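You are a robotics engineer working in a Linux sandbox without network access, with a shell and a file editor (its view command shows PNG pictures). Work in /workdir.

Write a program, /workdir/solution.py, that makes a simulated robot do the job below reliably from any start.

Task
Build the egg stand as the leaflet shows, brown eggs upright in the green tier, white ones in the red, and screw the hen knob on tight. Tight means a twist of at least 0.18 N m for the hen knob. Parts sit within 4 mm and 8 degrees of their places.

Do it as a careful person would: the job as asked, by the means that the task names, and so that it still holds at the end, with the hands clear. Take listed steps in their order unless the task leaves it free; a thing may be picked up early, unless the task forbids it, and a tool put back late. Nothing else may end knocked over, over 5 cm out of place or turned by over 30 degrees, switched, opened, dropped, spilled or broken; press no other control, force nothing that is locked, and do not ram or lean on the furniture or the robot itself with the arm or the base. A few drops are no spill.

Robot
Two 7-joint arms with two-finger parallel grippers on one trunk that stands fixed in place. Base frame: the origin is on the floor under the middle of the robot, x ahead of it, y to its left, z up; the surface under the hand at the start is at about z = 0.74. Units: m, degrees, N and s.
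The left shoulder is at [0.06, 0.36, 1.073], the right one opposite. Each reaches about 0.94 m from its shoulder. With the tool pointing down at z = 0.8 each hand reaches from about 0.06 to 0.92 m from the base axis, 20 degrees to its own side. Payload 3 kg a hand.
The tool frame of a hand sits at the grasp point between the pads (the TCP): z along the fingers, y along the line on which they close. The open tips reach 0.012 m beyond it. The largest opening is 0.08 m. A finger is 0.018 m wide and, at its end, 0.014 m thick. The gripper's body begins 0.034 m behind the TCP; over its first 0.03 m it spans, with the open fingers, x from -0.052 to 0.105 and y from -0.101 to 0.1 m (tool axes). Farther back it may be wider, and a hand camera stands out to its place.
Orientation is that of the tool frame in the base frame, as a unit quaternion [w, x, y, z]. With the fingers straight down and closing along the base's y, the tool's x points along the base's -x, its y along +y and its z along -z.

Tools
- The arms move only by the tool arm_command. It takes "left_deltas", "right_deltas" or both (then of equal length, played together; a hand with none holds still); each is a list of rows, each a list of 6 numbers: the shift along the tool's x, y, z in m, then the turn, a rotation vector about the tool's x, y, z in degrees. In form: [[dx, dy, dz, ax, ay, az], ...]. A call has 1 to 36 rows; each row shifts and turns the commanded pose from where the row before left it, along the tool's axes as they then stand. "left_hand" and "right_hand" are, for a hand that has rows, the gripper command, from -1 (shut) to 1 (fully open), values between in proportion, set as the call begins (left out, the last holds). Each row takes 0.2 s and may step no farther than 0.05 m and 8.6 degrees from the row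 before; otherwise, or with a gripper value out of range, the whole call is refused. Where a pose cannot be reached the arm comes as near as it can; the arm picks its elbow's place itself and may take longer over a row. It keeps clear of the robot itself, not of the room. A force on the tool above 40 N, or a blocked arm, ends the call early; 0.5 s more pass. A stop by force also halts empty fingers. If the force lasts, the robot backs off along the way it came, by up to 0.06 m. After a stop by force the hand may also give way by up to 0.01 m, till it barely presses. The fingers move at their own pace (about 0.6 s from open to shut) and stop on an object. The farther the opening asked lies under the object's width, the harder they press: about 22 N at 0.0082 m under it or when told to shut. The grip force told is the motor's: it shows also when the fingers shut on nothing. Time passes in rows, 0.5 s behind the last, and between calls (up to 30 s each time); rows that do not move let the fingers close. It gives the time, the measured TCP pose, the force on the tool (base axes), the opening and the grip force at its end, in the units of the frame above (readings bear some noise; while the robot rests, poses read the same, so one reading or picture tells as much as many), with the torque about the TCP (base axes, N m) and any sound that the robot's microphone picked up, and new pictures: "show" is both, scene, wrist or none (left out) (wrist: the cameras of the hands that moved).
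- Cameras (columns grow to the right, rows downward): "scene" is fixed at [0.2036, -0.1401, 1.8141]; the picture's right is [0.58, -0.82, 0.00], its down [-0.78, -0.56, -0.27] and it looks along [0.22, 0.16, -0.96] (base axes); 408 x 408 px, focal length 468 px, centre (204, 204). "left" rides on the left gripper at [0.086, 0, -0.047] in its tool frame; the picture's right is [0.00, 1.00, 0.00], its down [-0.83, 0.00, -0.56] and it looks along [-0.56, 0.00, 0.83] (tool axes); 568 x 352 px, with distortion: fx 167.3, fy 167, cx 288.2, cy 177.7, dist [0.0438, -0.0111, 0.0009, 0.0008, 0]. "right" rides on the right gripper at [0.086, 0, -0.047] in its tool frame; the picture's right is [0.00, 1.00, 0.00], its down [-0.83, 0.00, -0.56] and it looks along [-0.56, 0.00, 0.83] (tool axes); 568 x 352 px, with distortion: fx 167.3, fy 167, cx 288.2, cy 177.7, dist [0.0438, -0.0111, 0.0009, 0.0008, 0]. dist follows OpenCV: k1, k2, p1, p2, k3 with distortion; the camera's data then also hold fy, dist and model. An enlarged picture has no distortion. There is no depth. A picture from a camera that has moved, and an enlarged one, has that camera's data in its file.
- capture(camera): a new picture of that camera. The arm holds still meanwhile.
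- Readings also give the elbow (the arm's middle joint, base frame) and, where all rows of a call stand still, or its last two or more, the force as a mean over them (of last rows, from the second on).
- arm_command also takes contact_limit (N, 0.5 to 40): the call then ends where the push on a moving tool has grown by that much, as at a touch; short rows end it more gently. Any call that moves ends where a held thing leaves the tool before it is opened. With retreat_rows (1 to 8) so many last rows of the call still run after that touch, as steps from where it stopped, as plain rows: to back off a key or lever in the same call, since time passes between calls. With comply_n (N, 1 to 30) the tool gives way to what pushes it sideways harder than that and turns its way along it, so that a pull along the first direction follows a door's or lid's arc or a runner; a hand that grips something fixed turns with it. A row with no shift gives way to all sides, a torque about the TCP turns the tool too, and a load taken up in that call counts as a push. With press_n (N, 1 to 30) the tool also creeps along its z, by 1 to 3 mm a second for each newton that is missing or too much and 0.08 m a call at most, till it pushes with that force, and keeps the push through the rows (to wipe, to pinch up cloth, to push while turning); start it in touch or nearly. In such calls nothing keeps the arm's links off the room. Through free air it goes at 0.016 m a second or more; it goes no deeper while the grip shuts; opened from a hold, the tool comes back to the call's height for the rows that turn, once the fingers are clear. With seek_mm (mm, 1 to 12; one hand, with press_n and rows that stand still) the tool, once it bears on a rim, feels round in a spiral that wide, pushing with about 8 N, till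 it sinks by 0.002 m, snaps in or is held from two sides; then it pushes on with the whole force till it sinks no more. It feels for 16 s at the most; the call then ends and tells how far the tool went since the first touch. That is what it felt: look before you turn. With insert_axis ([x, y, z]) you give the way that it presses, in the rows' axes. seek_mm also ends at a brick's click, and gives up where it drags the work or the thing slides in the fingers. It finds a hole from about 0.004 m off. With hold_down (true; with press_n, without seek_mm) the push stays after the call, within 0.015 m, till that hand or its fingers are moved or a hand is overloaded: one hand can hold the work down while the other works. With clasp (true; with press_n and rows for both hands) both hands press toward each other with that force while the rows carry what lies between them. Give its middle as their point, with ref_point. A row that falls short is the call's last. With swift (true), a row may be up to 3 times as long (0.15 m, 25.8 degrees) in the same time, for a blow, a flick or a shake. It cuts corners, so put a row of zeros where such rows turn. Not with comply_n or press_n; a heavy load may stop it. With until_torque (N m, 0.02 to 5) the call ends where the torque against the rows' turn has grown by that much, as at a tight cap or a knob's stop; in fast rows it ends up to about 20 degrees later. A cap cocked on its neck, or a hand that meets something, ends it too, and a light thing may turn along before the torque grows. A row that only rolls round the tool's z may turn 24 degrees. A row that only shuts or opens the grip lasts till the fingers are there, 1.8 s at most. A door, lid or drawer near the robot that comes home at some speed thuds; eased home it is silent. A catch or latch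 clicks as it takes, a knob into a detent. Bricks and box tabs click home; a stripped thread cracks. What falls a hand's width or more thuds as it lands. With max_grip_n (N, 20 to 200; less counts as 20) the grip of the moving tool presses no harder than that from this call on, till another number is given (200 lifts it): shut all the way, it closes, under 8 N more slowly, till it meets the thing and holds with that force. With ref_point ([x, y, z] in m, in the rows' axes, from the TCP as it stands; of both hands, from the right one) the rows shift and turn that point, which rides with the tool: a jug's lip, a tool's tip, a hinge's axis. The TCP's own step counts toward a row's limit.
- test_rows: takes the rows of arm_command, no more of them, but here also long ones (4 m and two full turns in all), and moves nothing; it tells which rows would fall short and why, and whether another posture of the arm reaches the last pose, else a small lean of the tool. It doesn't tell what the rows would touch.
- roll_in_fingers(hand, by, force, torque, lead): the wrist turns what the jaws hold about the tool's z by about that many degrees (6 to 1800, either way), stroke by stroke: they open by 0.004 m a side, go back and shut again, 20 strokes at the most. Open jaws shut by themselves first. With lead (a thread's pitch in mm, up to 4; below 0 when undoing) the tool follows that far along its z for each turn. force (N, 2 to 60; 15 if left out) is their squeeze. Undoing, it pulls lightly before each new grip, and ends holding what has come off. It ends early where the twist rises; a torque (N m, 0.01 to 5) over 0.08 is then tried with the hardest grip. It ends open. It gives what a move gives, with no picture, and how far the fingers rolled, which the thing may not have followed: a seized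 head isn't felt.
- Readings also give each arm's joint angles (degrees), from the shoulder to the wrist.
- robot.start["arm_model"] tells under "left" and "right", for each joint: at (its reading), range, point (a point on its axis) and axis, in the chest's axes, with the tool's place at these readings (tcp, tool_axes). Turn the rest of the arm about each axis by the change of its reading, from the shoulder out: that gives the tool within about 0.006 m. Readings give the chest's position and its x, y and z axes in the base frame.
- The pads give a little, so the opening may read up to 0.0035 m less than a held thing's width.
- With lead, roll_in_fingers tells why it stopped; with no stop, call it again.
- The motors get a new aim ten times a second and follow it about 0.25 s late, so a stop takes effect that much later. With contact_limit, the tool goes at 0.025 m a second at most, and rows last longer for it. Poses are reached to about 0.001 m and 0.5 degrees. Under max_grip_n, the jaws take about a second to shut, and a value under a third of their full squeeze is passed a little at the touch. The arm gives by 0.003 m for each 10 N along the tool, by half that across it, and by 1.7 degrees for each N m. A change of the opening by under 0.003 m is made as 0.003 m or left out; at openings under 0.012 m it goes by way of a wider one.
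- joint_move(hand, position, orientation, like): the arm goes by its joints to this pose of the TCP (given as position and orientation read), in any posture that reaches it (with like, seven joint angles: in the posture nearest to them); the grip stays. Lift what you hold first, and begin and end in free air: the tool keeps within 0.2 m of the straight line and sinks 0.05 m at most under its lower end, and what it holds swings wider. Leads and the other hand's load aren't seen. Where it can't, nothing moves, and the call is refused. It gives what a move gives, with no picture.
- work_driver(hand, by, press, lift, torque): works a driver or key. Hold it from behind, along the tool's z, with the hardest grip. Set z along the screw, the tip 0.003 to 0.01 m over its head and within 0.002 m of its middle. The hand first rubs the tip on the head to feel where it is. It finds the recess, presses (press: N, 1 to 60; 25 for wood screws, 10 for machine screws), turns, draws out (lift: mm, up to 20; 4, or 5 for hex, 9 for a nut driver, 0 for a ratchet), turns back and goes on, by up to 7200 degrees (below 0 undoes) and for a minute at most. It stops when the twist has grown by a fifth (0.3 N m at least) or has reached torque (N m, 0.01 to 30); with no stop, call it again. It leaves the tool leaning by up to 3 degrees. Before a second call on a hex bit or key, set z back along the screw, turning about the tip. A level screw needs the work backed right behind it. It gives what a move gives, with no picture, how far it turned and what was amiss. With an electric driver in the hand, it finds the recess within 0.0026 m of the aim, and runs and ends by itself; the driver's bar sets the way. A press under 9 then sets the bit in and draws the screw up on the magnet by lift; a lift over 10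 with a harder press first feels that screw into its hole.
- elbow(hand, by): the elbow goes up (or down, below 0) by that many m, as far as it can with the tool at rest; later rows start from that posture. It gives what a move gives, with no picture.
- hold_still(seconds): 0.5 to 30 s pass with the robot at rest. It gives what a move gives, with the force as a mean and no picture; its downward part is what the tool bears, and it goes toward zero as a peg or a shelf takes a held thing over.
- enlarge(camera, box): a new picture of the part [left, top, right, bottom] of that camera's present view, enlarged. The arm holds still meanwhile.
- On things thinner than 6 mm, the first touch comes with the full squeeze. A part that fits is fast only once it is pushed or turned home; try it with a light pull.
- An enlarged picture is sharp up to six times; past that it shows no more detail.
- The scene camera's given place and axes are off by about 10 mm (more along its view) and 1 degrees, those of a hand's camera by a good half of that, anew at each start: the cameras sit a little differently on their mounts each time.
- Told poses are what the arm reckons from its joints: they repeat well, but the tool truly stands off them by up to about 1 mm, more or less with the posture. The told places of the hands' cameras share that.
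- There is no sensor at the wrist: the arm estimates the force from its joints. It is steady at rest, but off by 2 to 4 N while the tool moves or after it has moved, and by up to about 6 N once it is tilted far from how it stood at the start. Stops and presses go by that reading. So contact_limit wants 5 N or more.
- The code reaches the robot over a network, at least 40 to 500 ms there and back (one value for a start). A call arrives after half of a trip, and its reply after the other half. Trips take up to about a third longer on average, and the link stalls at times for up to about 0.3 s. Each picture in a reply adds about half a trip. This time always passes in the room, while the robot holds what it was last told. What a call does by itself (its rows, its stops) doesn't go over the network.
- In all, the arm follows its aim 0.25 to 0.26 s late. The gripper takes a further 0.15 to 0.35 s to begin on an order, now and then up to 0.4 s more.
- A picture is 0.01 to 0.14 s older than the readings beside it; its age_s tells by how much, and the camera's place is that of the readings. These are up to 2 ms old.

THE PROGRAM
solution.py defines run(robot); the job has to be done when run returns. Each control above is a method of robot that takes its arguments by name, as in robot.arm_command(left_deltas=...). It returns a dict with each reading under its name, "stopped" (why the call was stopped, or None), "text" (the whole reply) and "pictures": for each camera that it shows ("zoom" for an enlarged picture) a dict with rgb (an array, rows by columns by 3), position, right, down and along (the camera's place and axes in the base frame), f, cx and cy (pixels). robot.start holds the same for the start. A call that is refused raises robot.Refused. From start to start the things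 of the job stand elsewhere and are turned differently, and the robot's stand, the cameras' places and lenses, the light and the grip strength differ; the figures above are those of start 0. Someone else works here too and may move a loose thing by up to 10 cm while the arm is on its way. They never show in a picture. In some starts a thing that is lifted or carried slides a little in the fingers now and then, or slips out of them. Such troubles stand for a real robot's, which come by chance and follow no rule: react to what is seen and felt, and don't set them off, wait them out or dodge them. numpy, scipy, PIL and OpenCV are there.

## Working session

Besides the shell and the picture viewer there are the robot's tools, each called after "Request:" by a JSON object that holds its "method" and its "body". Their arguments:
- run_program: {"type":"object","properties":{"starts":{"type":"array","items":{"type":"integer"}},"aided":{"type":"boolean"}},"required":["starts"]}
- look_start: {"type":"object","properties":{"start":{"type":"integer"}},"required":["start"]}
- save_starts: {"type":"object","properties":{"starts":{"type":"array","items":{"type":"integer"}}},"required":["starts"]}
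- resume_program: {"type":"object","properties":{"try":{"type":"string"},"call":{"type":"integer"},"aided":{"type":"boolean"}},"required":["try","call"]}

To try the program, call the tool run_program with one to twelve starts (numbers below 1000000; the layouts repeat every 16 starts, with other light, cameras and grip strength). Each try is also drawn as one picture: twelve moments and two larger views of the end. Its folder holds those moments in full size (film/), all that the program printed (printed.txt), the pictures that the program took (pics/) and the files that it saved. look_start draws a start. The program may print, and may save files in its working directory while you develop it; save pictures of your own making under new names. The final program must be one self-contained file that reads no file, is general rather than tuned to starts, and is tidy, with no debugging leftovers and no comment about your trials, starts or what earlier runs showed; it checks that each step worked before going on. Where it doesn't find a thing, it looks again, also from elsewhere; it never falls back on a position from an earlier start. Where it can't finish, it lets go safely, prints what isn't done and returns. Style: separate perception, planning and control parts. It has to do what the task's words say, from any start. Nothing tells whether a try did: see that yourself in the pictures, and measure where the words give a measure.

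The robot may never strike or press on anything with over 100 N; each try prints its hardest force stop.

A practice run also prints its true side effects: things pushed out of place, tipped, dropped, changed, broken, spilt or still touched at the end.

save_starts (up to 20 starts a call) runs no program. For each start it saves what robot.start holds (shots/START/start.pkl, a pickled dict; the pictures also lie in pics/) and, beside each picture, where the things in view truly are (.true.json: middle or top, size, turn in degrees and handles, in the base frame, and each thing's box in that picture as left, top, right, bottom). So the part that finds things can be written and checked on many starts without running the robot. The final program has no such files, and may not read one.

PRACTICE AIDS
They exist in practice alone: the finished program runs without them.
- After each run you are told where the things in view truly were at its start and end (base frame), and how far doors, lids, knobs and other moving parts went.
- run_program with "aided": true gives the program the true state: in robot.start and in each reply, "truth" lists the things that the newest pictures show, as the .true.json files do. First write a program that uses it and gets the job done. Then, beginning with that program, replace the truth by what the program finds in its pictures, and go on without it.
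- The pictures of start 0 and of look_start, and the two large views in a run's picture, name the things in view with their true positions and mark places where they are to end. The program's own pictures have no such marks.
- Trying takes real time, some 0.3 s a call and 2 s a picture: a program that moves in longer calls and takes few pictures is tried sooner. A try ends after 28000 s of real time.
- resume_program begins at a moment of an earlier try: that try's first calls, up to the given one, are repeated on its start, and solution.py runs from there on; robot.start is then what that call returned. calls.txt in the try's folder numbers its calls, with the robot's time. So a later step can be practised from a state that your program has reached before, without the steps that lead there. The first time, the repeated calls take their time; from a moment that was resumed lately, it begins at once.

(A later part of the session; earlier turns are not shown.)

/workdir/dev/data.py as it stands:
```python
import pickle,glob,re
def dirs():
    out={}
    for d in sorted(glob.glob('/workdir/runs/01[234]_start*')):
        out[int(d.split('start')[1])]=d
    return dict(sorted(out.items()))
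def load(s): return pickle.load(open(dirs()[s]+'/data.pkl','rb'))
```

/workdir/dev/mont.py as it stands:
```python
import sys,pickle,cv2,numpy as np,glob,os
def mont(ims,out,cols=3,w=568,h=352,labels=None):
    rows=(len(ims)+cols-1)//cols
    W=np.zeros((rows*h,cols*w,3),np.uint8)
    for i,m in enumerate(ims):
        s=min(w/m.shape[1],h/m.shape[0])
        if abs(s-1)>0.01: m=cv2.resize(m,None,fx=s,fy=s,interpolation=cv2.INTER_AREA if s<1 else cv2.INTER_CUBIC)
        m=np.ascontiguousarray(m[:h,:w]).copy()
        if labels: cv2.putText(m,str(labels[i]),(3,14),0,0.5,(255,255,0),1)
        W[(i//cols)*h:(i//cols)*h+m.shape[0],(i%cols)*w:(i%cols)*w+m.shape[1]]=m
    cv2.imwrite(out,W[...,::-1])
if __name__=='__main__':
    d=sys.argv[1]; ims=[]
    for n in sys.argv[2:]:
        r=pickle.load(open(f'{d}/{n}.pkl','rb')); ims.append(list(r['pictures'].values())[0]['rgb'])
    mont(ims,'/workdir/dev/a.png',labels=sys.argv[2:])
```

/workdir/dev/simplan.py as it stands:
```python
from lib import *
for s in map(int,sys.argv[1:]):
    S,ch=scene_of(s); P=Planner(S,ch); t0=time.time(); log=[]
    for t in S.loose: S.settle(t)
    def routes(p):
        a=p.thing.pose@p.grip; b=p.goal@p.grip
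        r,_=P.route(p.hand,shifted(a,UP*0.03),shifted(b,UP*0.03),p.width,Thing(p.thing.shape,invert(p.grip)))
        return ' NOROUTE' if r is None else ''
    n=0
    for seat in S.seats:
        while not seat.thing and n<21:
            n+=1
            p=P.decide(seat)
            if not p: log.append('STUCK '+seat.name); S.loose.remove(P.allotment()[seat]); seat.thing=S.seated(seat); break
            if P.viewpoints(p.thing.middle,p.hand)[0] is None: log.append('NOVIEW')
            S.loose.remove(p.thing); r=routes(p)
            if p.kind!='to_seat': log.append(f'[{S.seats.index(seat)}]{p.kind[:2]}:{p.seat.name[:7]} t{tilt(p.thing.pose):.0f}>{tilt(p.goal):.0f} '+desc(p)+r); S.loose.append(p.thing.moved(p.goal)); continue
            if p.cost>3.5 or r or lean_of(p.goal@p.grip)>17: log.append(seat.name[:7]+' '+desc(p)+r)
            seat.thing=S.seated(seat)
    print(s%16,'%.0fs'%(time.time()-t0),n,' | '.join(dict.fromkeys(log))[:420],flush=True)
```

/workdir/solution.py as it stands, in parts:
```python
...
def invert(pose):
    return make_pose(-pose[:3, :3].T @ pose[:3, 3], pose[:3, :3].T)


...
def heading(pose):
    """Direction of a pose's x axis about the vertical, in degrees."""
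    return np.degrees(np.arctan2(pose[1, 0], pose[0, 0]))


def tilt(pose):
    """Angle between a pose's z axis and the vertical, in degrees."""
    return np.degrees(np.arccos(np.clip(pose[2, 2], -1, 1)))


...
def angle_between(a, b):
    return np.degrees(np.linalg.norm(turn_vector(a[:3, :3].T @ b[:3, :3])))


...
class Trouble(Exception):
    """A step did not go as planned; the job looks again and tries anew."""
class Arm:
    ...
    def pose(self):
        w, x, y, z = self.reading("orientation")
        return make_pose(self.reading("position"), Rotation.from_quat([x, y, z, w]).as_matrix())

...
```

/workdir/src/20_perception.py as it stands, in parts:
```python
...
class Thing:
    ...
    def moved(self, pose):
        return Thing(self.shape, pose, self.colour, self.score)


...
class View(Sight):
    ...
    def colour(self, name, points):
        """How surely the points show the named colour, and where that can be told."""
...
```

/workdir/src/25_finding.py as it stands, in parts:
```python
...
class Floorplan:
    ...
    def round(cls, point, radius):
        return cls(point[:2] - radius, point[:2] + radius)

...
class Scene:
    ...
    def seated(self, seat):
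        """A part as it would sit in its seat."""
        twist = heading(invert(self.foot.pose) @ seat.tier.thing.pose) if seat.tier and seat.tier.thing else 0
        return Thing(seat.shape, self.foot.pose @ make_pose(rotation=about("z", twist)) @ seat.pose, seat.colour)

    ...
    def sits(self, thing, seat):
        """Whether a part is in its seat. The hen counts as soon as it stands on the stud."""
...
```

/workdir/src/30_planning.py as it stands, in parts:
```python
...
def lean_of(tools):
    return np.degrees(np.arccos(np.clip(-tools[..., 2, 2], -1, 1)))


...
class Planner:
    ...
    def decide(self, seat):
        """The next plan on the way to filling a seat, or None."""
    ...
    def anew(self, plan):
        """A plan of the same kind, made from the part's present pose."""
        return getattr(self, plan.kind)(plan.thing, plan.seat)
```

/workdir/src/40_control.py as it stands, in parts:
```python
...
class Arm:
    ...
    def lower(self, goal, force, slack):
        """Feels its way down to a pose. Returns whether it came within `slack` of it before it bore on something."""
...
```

```bash
cd /workdir; cat src/30_planning.py
```

```text
# ======================================================================================
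# Planning
# ======================================================================================

def cloud(spacing, *boxes):
    """Points over the faces of boxes, each given by its x, y and z ranges in millimetres."""
    points = []
    for box in np.array(boxes, float):
        grid = np.array(list(product(*(np.linspace(a, b, 2 + int((b - a) / spacing)) for a, b in box))))
        points.append(grid[(grid[..., None] == box).any((1, 2))])
    return np.concatenate(points) * MM


FINGER = cloud(4, ((-9, 9), (0, 14.5), (-7, 12)), ((-11.5, 11.5), (1, 21), (-20, -7)), ((-11.5, 11.5), (3, 27), (-34, -20)))
HAND_BODY = np.concatenate([
    cloud(7, ((-16, 16), (-102, 102), (-46, -34)), ((-25, 25), (-102, 102), (-70, -46)), ((-53, 0), (-23, 23), (-90, -46)),
          ((25, 80), (-12, 12), (-100, -62))),
    apply(make_pose((0.0887, 0, -0.064), about("y", -34)), cloud(7, ((-11, 11), (-18, 18), (-15, 15)))),
    cloud(12, ((-32, 32), (-102, 102), (-105, -70)), ((-46, 46), (-93, 93), (-170, -105))),
    cloud(20, ((-50, 50), (-50, 50), (-260, -170)))])
ARM_JOINT = Shape(ball((125, 125, 125), (0, 0, 0)), spacing=20 * MM).points
STEEPEST_LEAN, CARRY_HEIGHT, STROKE, SHOVE = 63, 0.96, 180, 0.03
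AWKWARD = 5.0  # A plan that costs more gives way to setting the part down elsewhere first.
VIEW_ANGLES = ((45, 0, 0), (32, 0, 0.2), (32, 15, 0.2), (18, 20, 0.6), (55, -12, 0.4))  # slope, lean, price


def hand_points(*openings):
    """Points over the hand, in the tool frame, with the fingers at each of the openings."""
    fingers = np.concatenate([FINGER + (0, opening / 2, 0) for opening in openings])
    return np.concatenate([fingers, fingers * (1, -1, 1), HAND_BODY])


def arm_points(chain, joints):
    """Points over the wrist and the forearm, for each posture."""
    _, points, _ = chain.forward(joints)
    elbow, wrist = points[:, 3, None], points[:, 4, None]
    return np.concatenate([wrist + share * (elbow - wrist) + ARM_JOINT for share in (0, 0.2, 0.4)], 1)


def spread(poses, points):
    """The points as they lie with each of the poses."""
    return points @ poses[:, :3, :3].transpose(0, 2, 1) + poses[:, None, :3, 3]


def spun(pose, yaws):
    """The pose turned about the vertical through its origin."""
    return np.array([make_pose(pose[:3, 3], about("z", yaw) @ pose[:3, :3]) for yaw in yaws])


def lean_of(tools):
    return np.degrees(np.arccos(np.clip(-tools[..., 2, 2], -1, 1)))


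def upright_frame(thing):
    """A part's pose; for a round one, the one of its like poses in which y is level."""
    if thing.shape not in ROUND:
        return thing.pose
    x, y, _ = thing.pose[:3, 2]
    return make_pose(thing.pose[:3, 3], about("z", np.degrees(np.arctan2(y, x))) @ about("y", tilt(thing.pose)))


def lying_rest(thing):
    """How a part that is not upright comes to rest on level ground."""
    roll = 90 * np.sign(thing.pose[2, 1]) if thing.shape is HEN else 0
    return about("y", 90) @ about("z", roll)


def lifted(poses, level):
    poses = np.array(poses)
    poses[..., 2, 3] = np.maximum(poses[..., 2, 3], level)
    return poses


class Relief:
    """Heights of things on a millimetre grid. Hands and parts come down on it from straight above."""

    def __init__(self, points, ground=None):
        self.corner = points[:, :2].min(0) - 0.06
        self.tops = np.zeros(np.ceil((np.ptp(points[:, :2], axis=0) + 0.12) / MM).astype(int), np.float32)
        np.maximum.at(self.tops, self.cells(points), points[:, 2])
        self.floor, self.widened = np.zeros_like(self.tops), {}
        if ground:
            self.floor[:] = ground(self.corner + np.dstack(np.indices(self.tops.shape)) * MM)

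    def cells(self, points):
        cells = np.round((points[..., :2] - self.corner) / MM).astype(np.int32)
        return tuple(np.clip(cells[..., axis], 0, self.tops.shape[axis] - 1) for axis in (0, 1))

    def heights(self, margin):
        """The heights with everything grown by a margin in millimetres."""
        if margin not in self.widened:
            heights = np.maximum(self.tops + 0.7 * margin * MM, self.floor + MM)
            for form, share in ((cv2.MORPH_CROSS, 0.586), (cv2.MORPH_RECT, 0.414)):
                heights = cv2.dilate(heights, cv2.getStructuringElement(form, (3, 3)), iterations=round(share * margin))
            self.widened[margin] = heights
        return self.widened[margin]

    def gap(self, points, margin):
        """How far a set of points may sink before it comes within the margin of something."""
        return (points[..., 2] - self.heights(margin)[self.cells(points)]).min(-1)

    def crowding(self, points):
        """For each set of points, a cost that grows as it nears something: infinite where it may touch."""
        cost, cells = np.full(len(points), np.inf), self.cells(points)
        for margin, price in ((3, 1.6), (5, 0.7), (8, 0.25), (14, 0)):
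            cost[(points[..., 2] > self.heights(margin)[cells]).all(1)] = price
        return cost


@dataclass(eq=False)
class Grip:
    """A way to hold a part: tool poses in the part's frame that differ by a turn about its axis."""
    poses: np.ndarray
    lean: float
    width: float
    opening: float
    cost: float


def grips(height, width, turns, leans, backs, cost=0.0, roll=0, ahead=0):
    """Grips on a point of the part, with the fingers short of it by one of `backs`, at best the first."""
    point = np.array([ahead, 0, height]) * MM
    return [Grip(np.array([make_pose(point, about("z", spin) @ about("x", roll) @ tool_down(0, lean))
                           @ make_pose(-UP * back * MM) for spin in turns]), lean + roll, width * MM, (width + room) * MM,
                 cost + min(abs(lean), 60) / 50 + abs(back - backs[0]) / 5 + (16 - room) / 10)
            for lean, back, room in product(leans, backs, (16, 9))]


def both_ways(*angles):
    return sorted({sign * angle for angle in angles for sign in (1, -1)})


def end_grips(length, cost=2, ahead=0):
    return [grip for roll in both_ways(90) for grip in grips(length / 2, length, ALL_ROUND, [0], (3, 7), cost, roll, ahead)]


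def collar_grips(length, heights):
    return end_grips(length) + [grip for rank, height in enumerate(heights)
                                for grip in grips(height, 29, ALL_ROUND, ANY_LEAN, (5.5, 8.5), 0.2 * rank)]


ALL_ROUND, QUARTERS = range(0, 360, 15), range(0, 360, 90)
FLANKS, CHEST_AND_TAIL = ([way + skew for way in ways for skew in both_ways(0, 6, 12)] for ways in ((0, 180), (90, 270)))
ANY_LEAN = both_ways(0, 8, 16, 24, 34, 40, 45, 57, 72, 90)
HEN_GRIP = grips(29, 26, (0, 180), [0], [2])[0]
GRIPS = {EGG: grips(24.5, 42, ALL_ROUND, ANY_LEAN + both_ways(110, 125), (3, 6)) + end_grips(56),
         SHORT_COLLAR: collar_grips(18, [9]), LONG_COLLAR: collar_grips(40, [28, 20, 12]),
         GREEN_TIER: grips(15.5, 28, QUARTERS, both_ways(0, 10), (6, 8)),
         RED_TIER: grips(15.5, 28, QUARTERS, both_ways(0, 10), (5, 8)),
         HEN: [*grips(29, 26, FLANKS, ANY_LEAN + both_ways(110), (2, 6)),
               *grips(26.5, 40, CHEST_AND_TAIL, [57, 61], (5, 7.5)),
               *grips(28, 40, CHEST_AND_TAIL, both_ways(72, 90, 110), (4, 7)),
               *grips(8, 26, ALL_ROUND, both_ways(90, 110), (3, 6), 0.3), *end_grips(58, 4, 9)]}
TURNING_OPENING = 0.06
RAISING_LEAN = {EGG: -45, SHORT_COLLAR: -45, LONG_COLLAR: -45, HEN: 57}


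@dataclass(eq=False)
class Plan:
    """One hand takes a part with a grip (the tool's pose in the part's frame) and leaves it at a goal pose."""
    hand: str
    thing: Thing
    grip: np.ndarray
    width: float
    opening: float
    goal: np.ndarray
    cost: float
    seat: Seat = None
    kind: str = ""


class Planner:
    """Chooses viewpoints, grips, places and routes. It moves nothing."""

    def __init__(self, scene, chains, gone=(), added=()):
        self.scene, self.chains, self.gone, self.added = scene, chains, gone, added
        self.in_the_clear = set()

    def relief(self, without=None):
        things = [thing for thing in (*self.scene.things(without)[1:], *self.added) if thing not in self.gone]
        board = apply(self.scene.board.pose, BOARD.corners) * (1, 1, 0)
        return Relief(np.concatenate([board, self.scene.clutter, *(thing.points for thing in things)]), self.scene.ground)

    def strain(self, hand, tools, relief):
        """What it costs the arm to be at the poses and above them: infinite where it cannot."""
        chain = self.chains[hand]
        joints, cost = chain.solve(np.concatenate([tools, lifted(tools, CARRY_HEIGHT)]))
        joints, cost = joints[:len(tools)], cost[:len(tools)] + 0.5 * cost[len(tools):]
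        cost[relief.gap(arm_points(chain, joints), 14) < 0] = np.inf
        return joints, cost + 0.1 * np.abs(joints[:, 6] - chain.limits[6].mean())

    # ---- looking

    def viewpoints(self, point, hand):
        """A hand, by choice the given one, and two poses from which its camera sees a point from different sides."""
        scene, relief, best = self.scene, self.relief(), (np.inf, None, None)
        blockers = [thing for thing in scene.things()[1:] if np.linalg.norm(thing.middle - point) > 0.02]
        probes = point + np.array([(0, 0, 0), (15, 0, -5), (-15, 0, -5), (0, 15, -5), (0, -15, -5)]) * MM
        for choice, camera in zip(HANDS, scene.cameras):
            tools, prices = [], []
            for yaw, (slope, lean, price), level in product(range(0, 360, 30), VIEW_ANGLES, (0.96, 1.02)):
                rotation = tool_down(yaw, lean)
                offset = rotation @ camera.mount[:3, 3]
                height = level + offset[2] - point[2]
                eye = point + about("z", yaw) @ (-np.tan(np.radians(slope)), 0, 1) * height
                tools.append(make_pose(eye - offset, rotation))
                prices.append(price + 5 * height + (0 if choice == hand else 0.6))
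            tools, prices = np.array(tools), np.array(prices)
            free = (relief.gap(spread(tools, hand_points(0.08)[::3]), 25) > 0.015) & (tools[:, 0, 3] > 0.25)
            tools, prices = tools[free], prices[free] + self.strain(choice, tools[free], relief)[1]
            order = [i for i in np.argsort(prices)[:45] if np.isfinite(prices[i])]
            sights = [Sight(tools[i] @ camera.mount) for i in order]
            prices = prices[order] + [4 * sight.hidden(probes, blockers).mean() for sight in sights]
            rays = [(sight.eye - point) / np.linalg.norm(sight.eye - point) for sight in sights]
            for a, b in combinations(range(len(order)), 2):
                parallax = np.degrees(np.arccos(np.clip(rays[a] @ rays[b], -1, 1)))
                cost = prices[a] + prices[b] + max(0, 50 - parallax) / 8
                if cost < best[0]:
                    best = cost, choice, [tools[order[a]], tools[order[b]]]
        return best[1:]

    # ---- going somewhere

    def route(self, hand, start, goal, opening, load=None):
        """Poses from above the start to above the goal, as low as is safe, and the posture at their end."""
        chain, relief, points = self.chains[hand], self.relief(), hand_points(opening)[::3]
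        if load:
            points = np.concatenate([points, load.points[::3]])
        for level in np.arange(0.80, 1.14, 0.02):
            ends = lifted([start, goal], level)
            if relief.gap(spread(ends, points), 20).min() < 0.01:
                continue
            (first, last), cost = chain.solve(ends, spare=False)
            count = 2 + int(max(distance(*ends) / 0.025, np.degrees(np.abs(last - first)).max() / 6))
            postures = np.linspace(first, last, count)
            path = chain.forward(postures)[0]
            gap = min(relief.gap(spread(path, points), 20).min(), relief.gap(arm_points(chain, postures), 20).min())
            if np.isfinite(cost).all() and gap > (0.01 if load else 0.03):
                return [ends[0], *path[1:-1], ends[1]], last
        return None, None

    # ---- moving parts

    def ease(self, tools, points, relief):
        """What the hand's lean and its nearness to other things cost at each pose."""
        lean = lean_of(tools)
        cost = np.where(lean < STEEPEST_LEAN, (lean / 45) ** 2, np.inf)
        level = np.isfinite(cost)
        cost[level] += relief.crowding(spread(tools[level], points))
        return cost

    def effort(self, hand, tools, cost, relief, stroke=False):
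        """The costs of the likelier poses with the arm's strain added; infinite for the rest."""
        chosen = [i for i in np.argsort(cost)[:80] if np.isfinite(cost[i])]
        total, chain = np.full(len(tools), np.inf), self.chains[hand]
        if chosen:
            joints, strain = self.strain(hand, tools[chosen], relief)
            joints[:, 6] += np.radians(STROKE) * chain.roll_sense
            total[chosen] = cost[chosen] + strain + (chain.strain(joints) if stroke else 0)
        return total

    def transfer(self, thing, goals, prices, relief, choices, stroke=False):
        """The cheapest plan that brings a part into one of the goal poses, all of the same tilt; or None."""
        frames = [upright_frame(part) for part in (thing, upside_down(thing))[:1 + (thing.shape in COLLARS)]]
        at_start, at_goal, best = Relief(thing.points), Relief(thing.moved(goals[0]).points), None
        for grip, frame in product(sorted(choices, key=lambda grip: grip.cost), frames):
            bound = (best.cost - 0.3 if best else np.inf) - grip.cost
            if prices.min() > bound:
                break
            picks, landings = frame @ grip.poses, goals[0] @ grip.poses
            steep = np.maximum(lean_of(picks), lean_of(landings)) < STEEPEST_LEAN
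            if not steep.any():
                continue
            picks, poses, open_hand = picks[steep], grip.poses[steep], hand_points(grip.opening)
            points = hand_points(grip.opening, grip.width)
            cost = self.ease(picks, points, relief)
            for tools, part in ((picks, at_start), (landings[steep], at_goal)):
                free = np.flatnonzero(np.isfinite(cost))
                cost[free[part.gap(spread(tools[free], open_hand), 2) < 0]] = np.inf
            if stroke:
                points = spread(spun(np.eye(4), range(0, STROKE + 1, 30)), points[::2]).reshape(-1, 3)
            for hand in HANDS if cost.min() + prices.min() < bound else ():
                taking = self.effort(hand, picks, cost, relief)
                if taking.min() + prices.min() < bound:
                    pose = poses[np.argmin(taking)]
                    leaving = self.effort(hand, goals @ pose, prices + self.ease(goals @ pose, points, relief), relief, stroke)
                    total, own = grip.cost + taking.min() + leaving.min(), invert(thing.pose) @ frame
                    if total < (best.cost if best else np.inf):
                        goal = goals[np.argmin(leaving)] @ invert(own)
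                        best = Plan(hand, thing, own @ pose, grip.width, grip.opening, goal, total)
        return best

    def to_seat(self, thing, seat, relief=None):
        """The plan that takes a part straight to its seat. A part for the post is let go once the post guides it."""
        pose, height = self.scene.seated(seat).pose, seat.pose[2, 3]
        rises = [0] if seat.shape is EGG or height > 0.12 else np.arange(max(0.094, height + MM), 0.122, 0.006) - height
        goals = np.concatenate([spun(shifted(pose, UP * rise), QUARTERS if seat.shape in TIERS else ALL_ROUND)
                                for rise in rises])
        choices = [HEN_GRIP] if seat.shape is HEN else [grip for grip in GRIPS[seat.shape] if abs(grip.lean) <= 45]
        plan = self.transfer(thing, goals, 40 * (goals[:, 2, 3] - goals[0, 2, 3]), relief or self.relief(thing),
                             choices, seat.shape is HEN)
        return plan and replace(plan, seat=seat, kind="to_seat")

    def room(self, relief, points):
        """How far the points are from the nearest thing that stands higher than the board."""
        bare = relief.heights(3) < self.scene.board.pose[2, 3] + 4 * MM
        return cv2.distanceTransform(bare.astype(np.uint8), cv2.DIST_L2, 5)[relief.cells(points)] * MM

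    def free_spots(self, thing, seat, relief, later):
        """Open places on the board, with their prices, from which an upright part could go to its seat."""
        scene = self.scene
        spots = apply(scene.board.pose, Floorplan((-0.124, -0.352), (0.125, 0.353)).at(0)[::4, ::4].reshape(-1, 3))
        room = self.room(relief, spots) - thing.shape.radius
        prices = 15 * np.clip(0.06 - room, 0, None) + 12 * np.clip(0.2 - scene.from_post(spots), 0, None)
        prices += np.linalg.norm(spots - thing.middle, axis=1)
        prices[(room < 0.008) | (scene.from_post(spots) < 0.11 + thing.shape.radius)] = np.inf
        found = []
        while np.isfinite(prices.min()) and len(found) < 16:
            spot, price = spots[np.argmin(prices)], prices.min()
            prices[np.linalg.norm(spots - spot, axis=1) < 0.045] = np.inf
            onward = self.to_seat(thing.moved(make_pose(spot)), seat, later)
            if onward and onward.cost < AWKWARD - 1:
                found.append((spot, price + 0.5 * onward.cost))
        return found

    def raising(self, shape, lying, upright, relief):
        """For each of the lying poses, what it would cost to bring a part from there into an upright one."""
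        grip = max((grip for grip in GRIPS[shape] if grip.lean == RAISING_LEAN[shape]),
                   key=lambda grip: (grip.width, -grip.cost))
        pose = grip.poses[np.argmin(np.abs((lying[0] @ grip.poses)[:, 2, 1]) + lean_of(lying[0] @ grip.poses) / 200)]
        picks, places, points = lying @ pose, upright @ pose, hand_points(grip.opening)
        taking, leaving = self.ease(picks, points, relief), self.ease(places, points, relief)
        return np.min([self.effort(hand, picks, taking, relief) + self.effort(hand, places, leaving, relief).min()
                       for hand in HANDS], 0)

    def aside(self, thing, seat):
        """The plan that sets a part down where it is easy to take: upright, or failing that as it lies."""
        def rests(rotation):
            body = thing.shape.corners @ rotation.T
            offset = make_pose(-body.mean(0) * (1, 1, 0) - UP * body[:, 2].min(), rotation)
            return np.concatenate([spun(make_pose(spot), yaws) @ offset for spot, _ in spots])

        relief, later, yaws = self.relief(thing), self.foreseen(seat).relief(thing), range(0, 360, 30)
        spots = self.free_spots(thing, seat, relief, later)
        if not spots:
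            return None
        prices, upright = np.repeat([price for _, price in spots], len(yaws)), rests(np.eye(3))
        onward = np.zeros(len(upright))
        if thing.shape is HEN:
            tools = np.concatenate([upright @ pose for pose in HEN_GRIP.poses])
            onward = self.ease(tools, hand_points(HEN_GRIP.opening), later).reshape(2, -1).min(0)
        plan = self.transfer(thing, upright, prices + onward, relief, GRIPS[thing.shape])
        if not plan and thing.shape in RAISING_LEAN and tilt(thing.pose) > 30:
            lying = rests(lying_rest(thing))
            upright = upright if thing.shape is HEN else spun(shifted(self.scene.seated(seat).pose, UP * 0.1), yaws)
            prices += 0.5 * self.raising(thing.shape, lying, upright, later)
            plan = self.transfer(thing, lying, prices, relief, GRIPS[thing.shape])
        return plan and replace(plan, seat=seat, kind="aside")

    def shove(self, thing, seat):
        """The plan to push a part, with shut fingers, to where it has more room."""
        relief, own, points, best = self.relief(thing), Relief(thing.points), hand_points(0), None
        ways = np.array([about("z", yaw)[:, 0] for yaw in ALL_ROUND])
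        gains = self.room(relief, thing.middle + ways * SHOVE) - self.room(relief, thing.middle)
        for yaw, way, gain in zip(ALL_ROUND, ways, gains):
            track = thing.points + way * np.linspace(0.1, 1, 10)[:, None, None] * SHOVE
            if gain < 8 * MM or relief.gap(track, 0).min() < -3 * MM or np.ptp(self.scene.ground(track[-1])) > MM:
                continue
            behind = ((thing.middle - thing.points) @ way).max() + 0.019
            tools = spun(make_pose(thing.middle - way * behind, tool_down()), yaw + np.array(QUARTERS))
            stroke = np.linspace(0, SHOVE + 0.01, 8)
            for tool in tools:
                swept = apply(tool, points) + way * stroke[:, None, None]
                tool[2, 3] -= min(relief.gap(swept, 3).min(), own.gap(swept[0], 2)) - MM
            bite = thing.points[:, 2].max() - (tools[:, 2, 3] - 12 * MM)
            for hand in HANDS:
                cost = self.effort(hand, tools, np.where(bite > 7 * MM, 3 - 60 * gain - 60 * bite, np.inf), relief)
                if cost.min() < (best.cost if best else np.inf):
                    best = Plan(hand, thing, invert(thing.pose) @ tools[np.argmin(cost)], 0, 0,
                                shifted(thing.pose, way * (SHOVE + 0.01)), cost.min(), seat, "shove")
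        return best

    def tightening(self, hen):
        """The plan for a hand to take the hen where it stands, with a whole stroke of the wrist to spare."""
        relief, tools = self.relief(hen), hen.pose @ HEN_GRIP.poses
        points = spread(spun(np.eye(4), range(0, STROKE + 1, 30)), hand_points(TURNING_OPENING)[::2]).reshape(-1, 3)
        costs = [self.effort(hand, tools, self.ease(tools, points, relief), relief, True) for hand in HANDS]
        hand, pose = np.unravel_index(np.argmin(costs), (2, 2))
        plan = Plan(HANDS[hand], hen, HEN_GRIP.poses[pose], HEN_GRIP.width, TURNING_OPENING, hen.pose, np.min(costs))
        return plan if np.isfinite(plan.cost) else None

    def next_move(self, thing, seat):
        """The plan that takes a part to its seat, or to a better place on the way there."""
        direct = self.to_seat(thing, seat)
        detour = None if direct and direct.cost < AWKWARD else self.aside(thing, seat)
        return detour if detour and (not direct or detour.cost < direct.cost + 2) else direct

    # ---- deciding what comes next

    def allotment(self):
        """For each empty seat in turn, a loose part; those nearest to the post go first."""
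        scene, allotted = self.scene, {}
        for seat in scene.seats:
            spare = [thing for thing in scene.like(seat) if thing not in allotted.values()]
            if spare and not seat.thing:
                allotted[seat] = min(spare, key=lambda thing: np.linalg.norm(thing.middle - scene.seated(seat).middle)
                                     + 10 * scene.from_post(thing.middle))
        return allotted

    def foreseen(self, seat):
        """A planner for the table as it will be when a seat's turn comes."""
        earlier = [other for other in self.scene.seats[:self.scene.seats.index(seat)] if not other.thing]
        allotted = self.allotment()
        return Planner(self.scene, self.chains, [allotted.get(other) for other in earlier],
                       [self.scene.seated(other) for other in earlier])

    def hemmed_in(self, thing, seat):
        """Whether a part lies so near the post that the growing stand would touch it or bar the way to it."""
        later = self.foreseen(seat)
        wide = [part.points for part in later.added if part.shape in (EGG, *TIERS)]
        if not wide or not 0.08 < self.scene.from_post(thing.middle) < 0.22:
            return False
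        tall = thing.points[:, 2].max() > self.scene.board.pose[2, 3] + 0.04
        if Relief(np.concatenate(wide)).gap(thing.points, 22 if tall else 6) < 0:
            return True
        plan = later.next_move(thing, seat)
        return not plan or plan.cost > AWKWARD * (1 if plan.kind == "to_seat" else 1.5)

    def rescue(self, thing, seat):
        """A plan that frees a part which no hand can take: a neighbour is set aside, or the part is pushed."""
        near = sorted(((np.linalg.norm(other.middle - thing.middle), other, place)
                       for place, other in self.allotment().items() if other is not thing), key=lambda entry: entry[0])
        for way in (Planner.aside, Planner.shove):
            plan = way(self, thing, seat)
            for apart, other, place in near[:3]:
                if not plan and apart < 0.14 and way(Planner(self.scene, self.chains, [other]), thing, seat):
                    plan = self.aside(other, place)
            if plan:
                return plan
        return None

    def decide(self, seat):
        """The next plan on the way to filling a seat, or None."""
        allotted = self.allotment()
        for place, thing in allotted.items():
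            if thing not in self.in_the_clear and self.hemmed_in(thing, place):
                plan = self.rescue(thing, place)
                if plan:
                    return plan
            else:
                self.in_the_clear.add(thing)
        for thing in sorted(self.scene.like(seat), key=lambda thing: thing is not allotted[seat]):
            plan = self.next_move(thing, seat)
            if plan:
                return plan
        return self.rescue(allotted[seat], seat)

    def anew(self, plan):
        """A plan of the same kind, made from the part's present pose."""
        return getattr(self, plan.kind)(plan.thing, plan.seat)
```

```bash
cd /workdir; cat dev/lib.py dev/sp.sh; ls; ls dev; (bash dev/sp.sh > /tmp/sp.out 2>&1 &)
```

```text
import sys,time
sys.path.insert(0,'/workdir/dev')
import glob as _g
for _f in [x.split('/')[-1][:-3] for x in sorted(_g.glob('/workdir/src/[0-3]*.py'))]:
    exec(compile(open(f'/workdir/src/{_f}.py').read(),_f,'exec'))
from data import *
from mont import mont
np.set_printoptions(precision=2,suppress=True,linewidth=170)
NOMINAL=make_pose((0.0856,0,-0.0475),Rotation.from_matrix(np.array([[0,1,0],[-0.8270,0,-0.5622],[-0.5622,0,0.8270]]).T).as_matrix())
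def told(p): return make_pose(p['position'],Rotation.from_matrix(np.array([p['right'],p['down'],p['along']]).T).as_matrix())
def views_of(D,mode='cam',mounts=None):
    cams={h:Camera(NOMINAL.copy() if mounts is None else mounts[h].copy()) for h in HANDS}
    for c in cams.values(): c.doubt=8*MM if mounts is None else 1.5*MM
    out=[]
    for e in D['data']:
        if e['tag']=='scene': continue
        tool=told(e['pic'])@invert(NOMINAL) if mode=='cam' else e['tool']
        v=View(e['pic'],cams[e['hand']],tool,e['opening']); v.tag=e['tag']; v.hand=e['hand']; v.target=e.get('target'); out.append(v)
    return cams,out
SH={'egg stand foot':'FOOT','short collar':'SHORT_COLLAR','long collar':'LONG_COLLAR','large egg tier':'GREEN_TIER','small egg tier':'RED_TIER','breakfast egg':'EGG','hen knob':'HEN','egg stand parts board':'BOARD'}
def true_thing(t):
    sh=globals()[SH[t['name']]]; c=np.array(t['centre']); yaw=t['yaw']
    if sh is BOARD: return Thing(sh,make_pose((c[0],c[1],0.749),about('z',yaw+90)))
    if sh is RED_TIER: yaw+=0
    if sh is GREEN_TIER: yaw+=0
    R=about('z',yaw)
    return Thing(sh,make_pose(c-R@sh.middle,R))
def draw(v,things,others=(),creases=True,k=1,count=400,crop=None):
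    im=cv2.resize(v.rgb,None,fx=k,fy=k,interpolation=cv2.INTER_CUBIC).clip(0,255).astype('u1')
    m=cv2.resize(v.clear,None,fx=k,fy=k,interpolation=cv2.INTER_NEAREST); im[m==0]=(im[m==0]*0.7+[0,0,70]).astype('u1')
    allp=[]
    for t in things:
        p,_=v.outline(t,[o for o in (*things,*others) if o is not t],creases,count)
        px=(v.project(apply(t.pose,p))+0.5)*k-0.5; allp.append(px)
        for x,y in np.round(px).astype(int): cv2.rectangle(im,(x,y),(x,y),(0,255,255),-1)
    if crop is not None and len(allp[0]):
        lo=np.maximum(allp[0].min(0)-crop,0).astype(int); hi=(allp[0].max(0)+crop).astype(int); im=im[lo[1]:hi[1],lo[0]:hi[0]]
    return im
import pickle
def setup(s,mode='tool'):
    D=load(s); cal=pickle.load(open(f'/workdir/dev/cal_{mode}.pkl','rb'))[s]
    cams,V=views_of(D,mode,cal['mounts'])
    return D,cams,V,{n:Thing(globals()[SH[n]],p.copy()) for n,p in cal['poses'].items()}
def all_true(s,D,T):
    hens=pickle.load(open('/workdir/dev/hens.pkl','rb')); th=[]
    for t in D['truth']:
        if t['name'] in T: x=T[t['name']]
        elif t['name']=='hen knob': x=Thing(HEN,hens[s].copy())
        elif t['name'] in SH: x=true_thing(t)
        else: continue
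        x.truth=t; th.append(x)
    return th

def nm(sh): return [k for k,v in globals().items() if v is sh and k.isupper()][0]
def compare(things,truth,quiet=False):
    TT=[t for t in truth if t['name'] in SH and 'board' not in t['name']]; used=set(); out=[]
    for b in things:
        n=min(range(len(TT)),key=lambda i:np.linalg.norm(TT[i]['centre']-b.middle)); t=TT[n]; d=np.linalg.norm(t['centre']-b.middle)
        ok=d<0.012 and SH[t['name']]==nm(b.shape); tl=tilt(b.pose); tl=min(tl,180-tl) if 'collar' in t['name'] else tl
        if ok: used.add(n)
        if not ok: out.append(f"FALSE {nm(b.shape)} {b.colour} {b.score:.2f} {b.middle.round(2)} near {t['name']} {d*1000:.0f}")
        elif not quiet or d>0.003 or abs(tl-t['tilt'])>8: out.append(f"{nm(b.shape)}:{b.colour[:1]} {b.score:.2f} d{d*1000:.1f} t{tl:.0f}/{t['tilt']}")
    return out+[f"MISS {t['name']} {t['centre']} t{t['tilt']}" for i,t in enumerate(TT) if i not in used]
def scene_of(s):
    A={**pickle.load(open('/workdir/dev/scenesa.pkl','rb')),**pickle.load(open('/workdir/dev/scenesb.pkl','rb'))}[s]
    S=Scene.__new__(Scene); S.seats=leaflet_order(); S.board=Thing(BOARD,A['board']); S.foot=Thing(FOOT,A['foot']); S.leaflet=Thing(LEAFLET,A['leaflet']); S.clutter=A['clutter']
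    S.cameras=[Camera(m,1.5*MM,b,t) for m,b,t in A['cams']]; S.loose=[Thing(globals()[n],p,c,1) for n,p,c in A['loose']]
    st=pickle.load(open('/workdir/shots/1/start.pkl','rb'))
    chest=make_pose(st["chest position"], np.array(st["chest axes"]).T)
    return S,{h:Chain(st['arm_model'][h],chest) for h in HANDS}
def desc(p): return f"{p.hand[0]} {p.cost:.1f} w{p.width*1000:.0f}/{p.opening*1000:.0f} L{lean_of(p.thing.pose@p.grip):.0f}>{lean_of(p.goal@p.grip):.0f}"
export OMP_NUM_THREADS=1; cd /workdir/dev; timeout 560 python simplan.py 0 17 18 19 20 21 22 23 > o1.txt 2>&1 & timeout 560 python simplan.py 24 25 26 27 28 29 30 31 > o2.txt 2>&1; wait; cat o1.txt o2.txt
dev
pics
runs
shots
solution.py
src
start0
a.png
b.png
base.py
cal_cam.pkl
cal_tool.pkl
collect.py
data.py
hens.pkl
lib.py
mkscenes.py
model0.py
mont.py
o1.txt
o2.txt
rect.py
scenesa.pkl
scenesb.pkl
shapefit.py
sheet.py
sheet0.png
sheet1.png
simplan.py
sp.sh
t0.py
t1.py
t10.py
t11.py
t12.py
t13.py
t2.py
t3.py
t4.py
t5.py
t6.py
t7.py
t8.py
t9.py
truths.py
```

```bash
cd /workdir; cat dev/data.py | head -30; ls runs runs/014* | head -40; sed -n 1,60p solution.py
```

```text
import pickle,glob,re
def dirs():
    out={}
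    for d in sorted(glob.glob('/workdir/runs/01[234]_start*')):
        out[int(d.split('start')[1])]=d
    return dict(sorted(out.items()))
def load(s): return pickle.load(open(dirs()[s]+'/data.pkl','rb'))
runs:
002_start1
003_start0
004_start0
005_start0
007_start0
008_start0
009_start0
010_start0
011_start0
012_start0
013_start17
013_start18
013_start19
013_start20
013_start21
013_start22
013_start23
013_start24
014_start25
014_start26
014_start27
014_start28
014_start29
014_start30
014_start31

runs/014_start25:
calls.txt
data.pkl
film
film.png
pics
printed.txt
solution.py

runs/014_start26:
calls.txt
data.pkl
film
"""Builds the egg stand: collar, green tier, brown eggs, long collar, red tier, white eggs, collar, hen.

Lengths are in metres. A pose is a 4 x 4 matrix. A part's own frame has its origin in the middle
of its underside and z along its axis.
"""
from dataclasses import dataclass, field

import cv2
import numpy as np
from scipy import ndimage
from scipy.optimize import least_squares
from scipy.spatial import ConvexHull
from scipy.spatial.transform import Rotation

MM = 0.001
HANDS = ("left", "right")
UP = np.array([0.0, 0.0, 1.0])


# ======================================================================================
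# Geometry
# ======================================================================================

def turn(vector):
    """Rotation matrix of a rotation vector (radians)."""
    return Rotation.from_rotvec(vector).as_matrix()


def turn_vector(matrix):
    return Rotation.from_matrix(matrix).as_rotvec()


def about(axis, degrees):
    return turn(np.eye(3)["xyz".index(axis)] * np.radians(degrees))


def make_pose(position=(0, 0, 0), rotation=np.eye(3)):
    pose = np.eye(4)
    pose[:3, :3], pose[:3, 3] = rotation, position
    return pose


def invert(pose):
    return make_pose(-pose[:3, :3].T @ pose[:3, 3], pose[:3, :3].T)


def apply(pose, points):
    return np.asarray(points) @ pose[:3, :3].T + pose[:3, 3]


def shifted(pose, shift):
    return make_pose(pose[:3, 3] + shift, pose[:3, :3])


def at_height(pose, z):
    return shifted(pose, UP * (z - pose[2, 3]))


def heading(pose):
    """Direction of a pose's x axis about the vertical, in degrees."""
```

```bash
cd /workdir; df -h /workdir | tail -1; cat > dev/debug.py <<'EOF'


# ---------------- development only ----------------
import pickle, time, traceback, zlib, os
np.set_printoptions(precision=1, suppress=True, linewidth=200)
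_LOG = open(os.environ.get("REPLAY_LOG", "log.txt"), "w")
_S = {"clock": 0, "n": 0, "truth": None}
_NAMES = {'egg stand foot': FOOT, 'short collar': SHORT_COLLAR, 'long collar': LONG_COLLAR, 'large egg tier': GREEN_TIER,
          'small egg tier': RED_TIER, 'breakfast egg': EGG, 'hen knob': HEN}
def log(*a):
    print(f"[{_S['n']} {_S['clock']:.0f}]", *a, file=_LOG, flush=True)
def _nm(t): return [k for k, v in globals().items() if v is t.shape and k.isupper()][0].lower() + ":" + t.colour[:1]
def _vs(t, pose=None):
    if pose is not None: t = t.moved(pose)
    s = f"{_nm(t)} {t.middle * 1000} t{tilt(t.pose):.1f} s{t.score:.2f}"
    T = [x for x in _S["truth"] or [] if _NAMES.get(x["name"]) is t.shape]
    if T:
        x = min(T, key=lambda x: np.linalg.norm(x["centre"] - t.middle))
        s += f" ERR{(t.middle - x['centre']) * 1000} tt{x['tilt']}"
        if t.shape in (FOOT, *TIERS): s += f" dyaw{(heading(t.pose) - x['yaw'] + 45) % 90 - 45:.1f}"
    return s
class Recorder:
    def __init__(self, robot):
        self._r, self.start, self.Refused = robot, robot.start, robot.Refused
        self._f = None if getattr(robot, "replay", False) else open("calls.pkl", "wb")
        self._save(("start", {}, robot.start))
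    def _save(self, rec):
        if self._f:
            pickle.dump(zlib.compress(pickle.dumps(rec), 1), self._f); self._f.flush()
    def __getattr__(self, name):
        def call(**kw):
            _S["n"] += 1
            try:
                r = getattr(self._r, name)(**kw)
            except self.Refused as e:
                self._save((name, kw, str(e))); log("  REFUSED", name, e); raise
            self._save((name, kw, r))
            _S["clock"] = r.get("clock", _S["clock"])
            if r.get("truth") and r.get("pictures"): _S["truth"] = r["truth"]
            h = kw.get("hand") or ("left" if "left_deltas" in kw else "right")
            opts = {k: v for k, v in kw.items() if k not in ("left_deltas", "right_deltas", "position", "orientation", "like", "hand", "max_grip_n")}
            sound = [l for l in r["text"].splitlines() if "sound" in l.lower() or "heard" in l.lower()]
            if f"{h}_position" in r and (opts or r["stopped"] or sound):
                log("     ", name[:4], h[0], " ".join(f"{k}={v:.2g}" if isinstance(v, float) else f"{k}={v}" for k, v in opts.items()), np.array(r[f"{h}_position"]) * 1000,
                    f"w{r[f'{h}_gripper_width'] * 1000:.1f} F{np.array(r[f'{h}_wrist_force'])} Tz{r[f'{h}_ft_torque'][2]:.2f}", ("STOP " + r["stopped"][:45]) if r["stopped"] else "", *sound)
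            return r
        return call
def _wrap(cls, name, before=None, after=None):
    f = getattr(cls, name)
    def g(self, *a, **k):
        if before: before(self, *a, **k)
        t = time.process_time()
        r = f(self, *a, **k)
        _S["dt"] = time.process_time() - t
        if after: after(self, r, *a, **k)
        return r
    setattr(cls, name, g)
def _desc(p):
    return p and f"{p.kind} {p.hand[0]} c{p.cost:.1f} w{p.width*1000:.0f}/{p.opening*1000:.0f} L{lean_of(p.thing.pose@p.grip):.0f}>{lean_of(p.goal@p.grip):.0f} {_nm(p.thing)} {p.thing.middle*1000} t{tilt(p.thing.pose):.0f} -> {p.goal[:3,3]*1000}"
_wrap(Job, "advance", lambda s, seat: log("=== ADVANCE", seat.name))
_wrap(Job, "search", lambda s, thorough: log("search", thorough), lambda s, r, thorough: log("found", len(s.scene.loose), "stack", len(s.scene.stack), [(_nm(t), round(t.score, 2)) for t in s.scene.loose if t.score < 0.7]))
_wrap(Job, "survey", None, lambda s, r: log("surveyed", _vs(s.scene.foot), f"yaw{heading(s.scene.foot.pose):.1f} cpu{_S['dt']:.0f}"))
_wrap(Planner, "decide", None, lambda s, r, seat: log(f"decide({_S['dt']:.0f}s)", _desc(r)))
_wrap(Planner, "anew", None, lambda s, r, p: log(f"anew({_S['dt']:.0f}s)", _desc(r), "|", _vs(p.thing)))
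_wrap(Scene, "confirm", None, lambda s, r, t, *a: log("confirm", r, _vs(t)))
_wrap(Scene, "find_in_hand", None, lambda s, r, load, v: log("in hand", r and f"shift{(r.middle - load.middle) * 1000} turn{angle_between(r.pose, load.pose):.1f} " + _vs(r, v.tool @ r.pose)))
_wrap(Scene, "follow_foot", None, lambda s, r, *a, **k: log("foot", r, _vs(s.foot), f"yaw{heading(s.foot.pose):.1f}"))
_wrap(Scene, "follow_tier", None, lambda s, r, seat, *a, **k: log("tier", _vs(seat.thing), f"twist{heading(invert(s.foot.pose) @ seat.thing.pose):.1f}"))
_wrap(Scene, "look_for_seated", None, lambda s, r, seat, v: log("seated?", seat.name, r and f"{s.sits(r, seat)} off{(r.middle - s.seated(seat).middle) * 1000} " + _vs(r)))
_wrap(Job, "tighten", lambda s: log("=== TIGHTEN"), lambda s, r: log("tight", s.tight))
_wrap(Job, "recover", lambda s: log("=== RECOVER"))
_init = Trouble.__init__
def _tinit(self, *a):
    log("!!! TROUBLE", *a); _init(self, *a)
Trouble.__init__ = _tinit
_run = run
def run(robot):
    t = time.time()
    try:
        _run(Recorder(robot))
    except Exception:
        log(traceback.format_exc()); raise
    finally:
        print(f"calls {_S['n']} clock {_S['clock']:.0f} real {time.time() - t:.0f} cpu {time.process_time():.0f}")
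EOF
cat > dev/replay.py <<'EOF'
"""python replay.py RUN [stop_call]: replays a recorded run with the present sources (or the run's own with OWN=1)."""
import sys, pickle, zlib, glob, os
def records(d):
    f = open(d + '/calls.pkl', 'rb')
    while True:
        try: yield pickle.loads(zlib.decompress(pickle.load(f)))
        except EOFError: return
class End(BaseException): pass
class Fake:
    replay = True
    class Refused(Exception): pass
    def __init__(self, d, stop=1e9):
        self.it = records(d); self.start = next(self.it)[2]; self.n = 0; self.stop = stop
    def __getattr__(self, name):
        def call(**kw):
            self.n += 1
            if self.n > self.stop: raise End
            rec = next(self.it, None)
            if rec is None or rec[0] != name: print('diverged at', self.n, name, rec and rec[0]); raise End
            if isinstance(rec[2], str): raise self.Refused(rec[2])
            return rec[2]
        return call
def rundir(k): return glob.glob(f'/workdir/runs/{k}*')[0]
def replay(k, stop=1e9, own=True, patch=None):
    d = rundir(k); os.environ['REPLAY_LOG'] = '/tmp/replay.txt'
    G = {'__name__': '__main__'}
    src = open(d + '/solution.py').read() if own else ''.join(open(f).read() for f in sorted(glob.glob('/workdir/src/*.py'))) + open('/workdir/dev/debug.py').read()
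    exec(compile(src, 'sol', 'exec'), G)
    init = G['Job'].__init__
    def keep(self, r): G['JOB'] = self; init(self, r)
    G['Job'].__init__ = keep
    if patch: patch(G)
    try: G['run'](Fake(d, stop))
    except End: pass
    return G
EOF
cat > dev/mk.sh <<'EOF'
cd /workdir; cat src/*.py dev/debug.py $1 > solution.py; python -c "import ast;ast.parse(open('solution.py').read())"
EOF
sleep 120; cat /tmp/sp.out
```

```text
/dev/vda        252G  2.1G   80G   3% /
```

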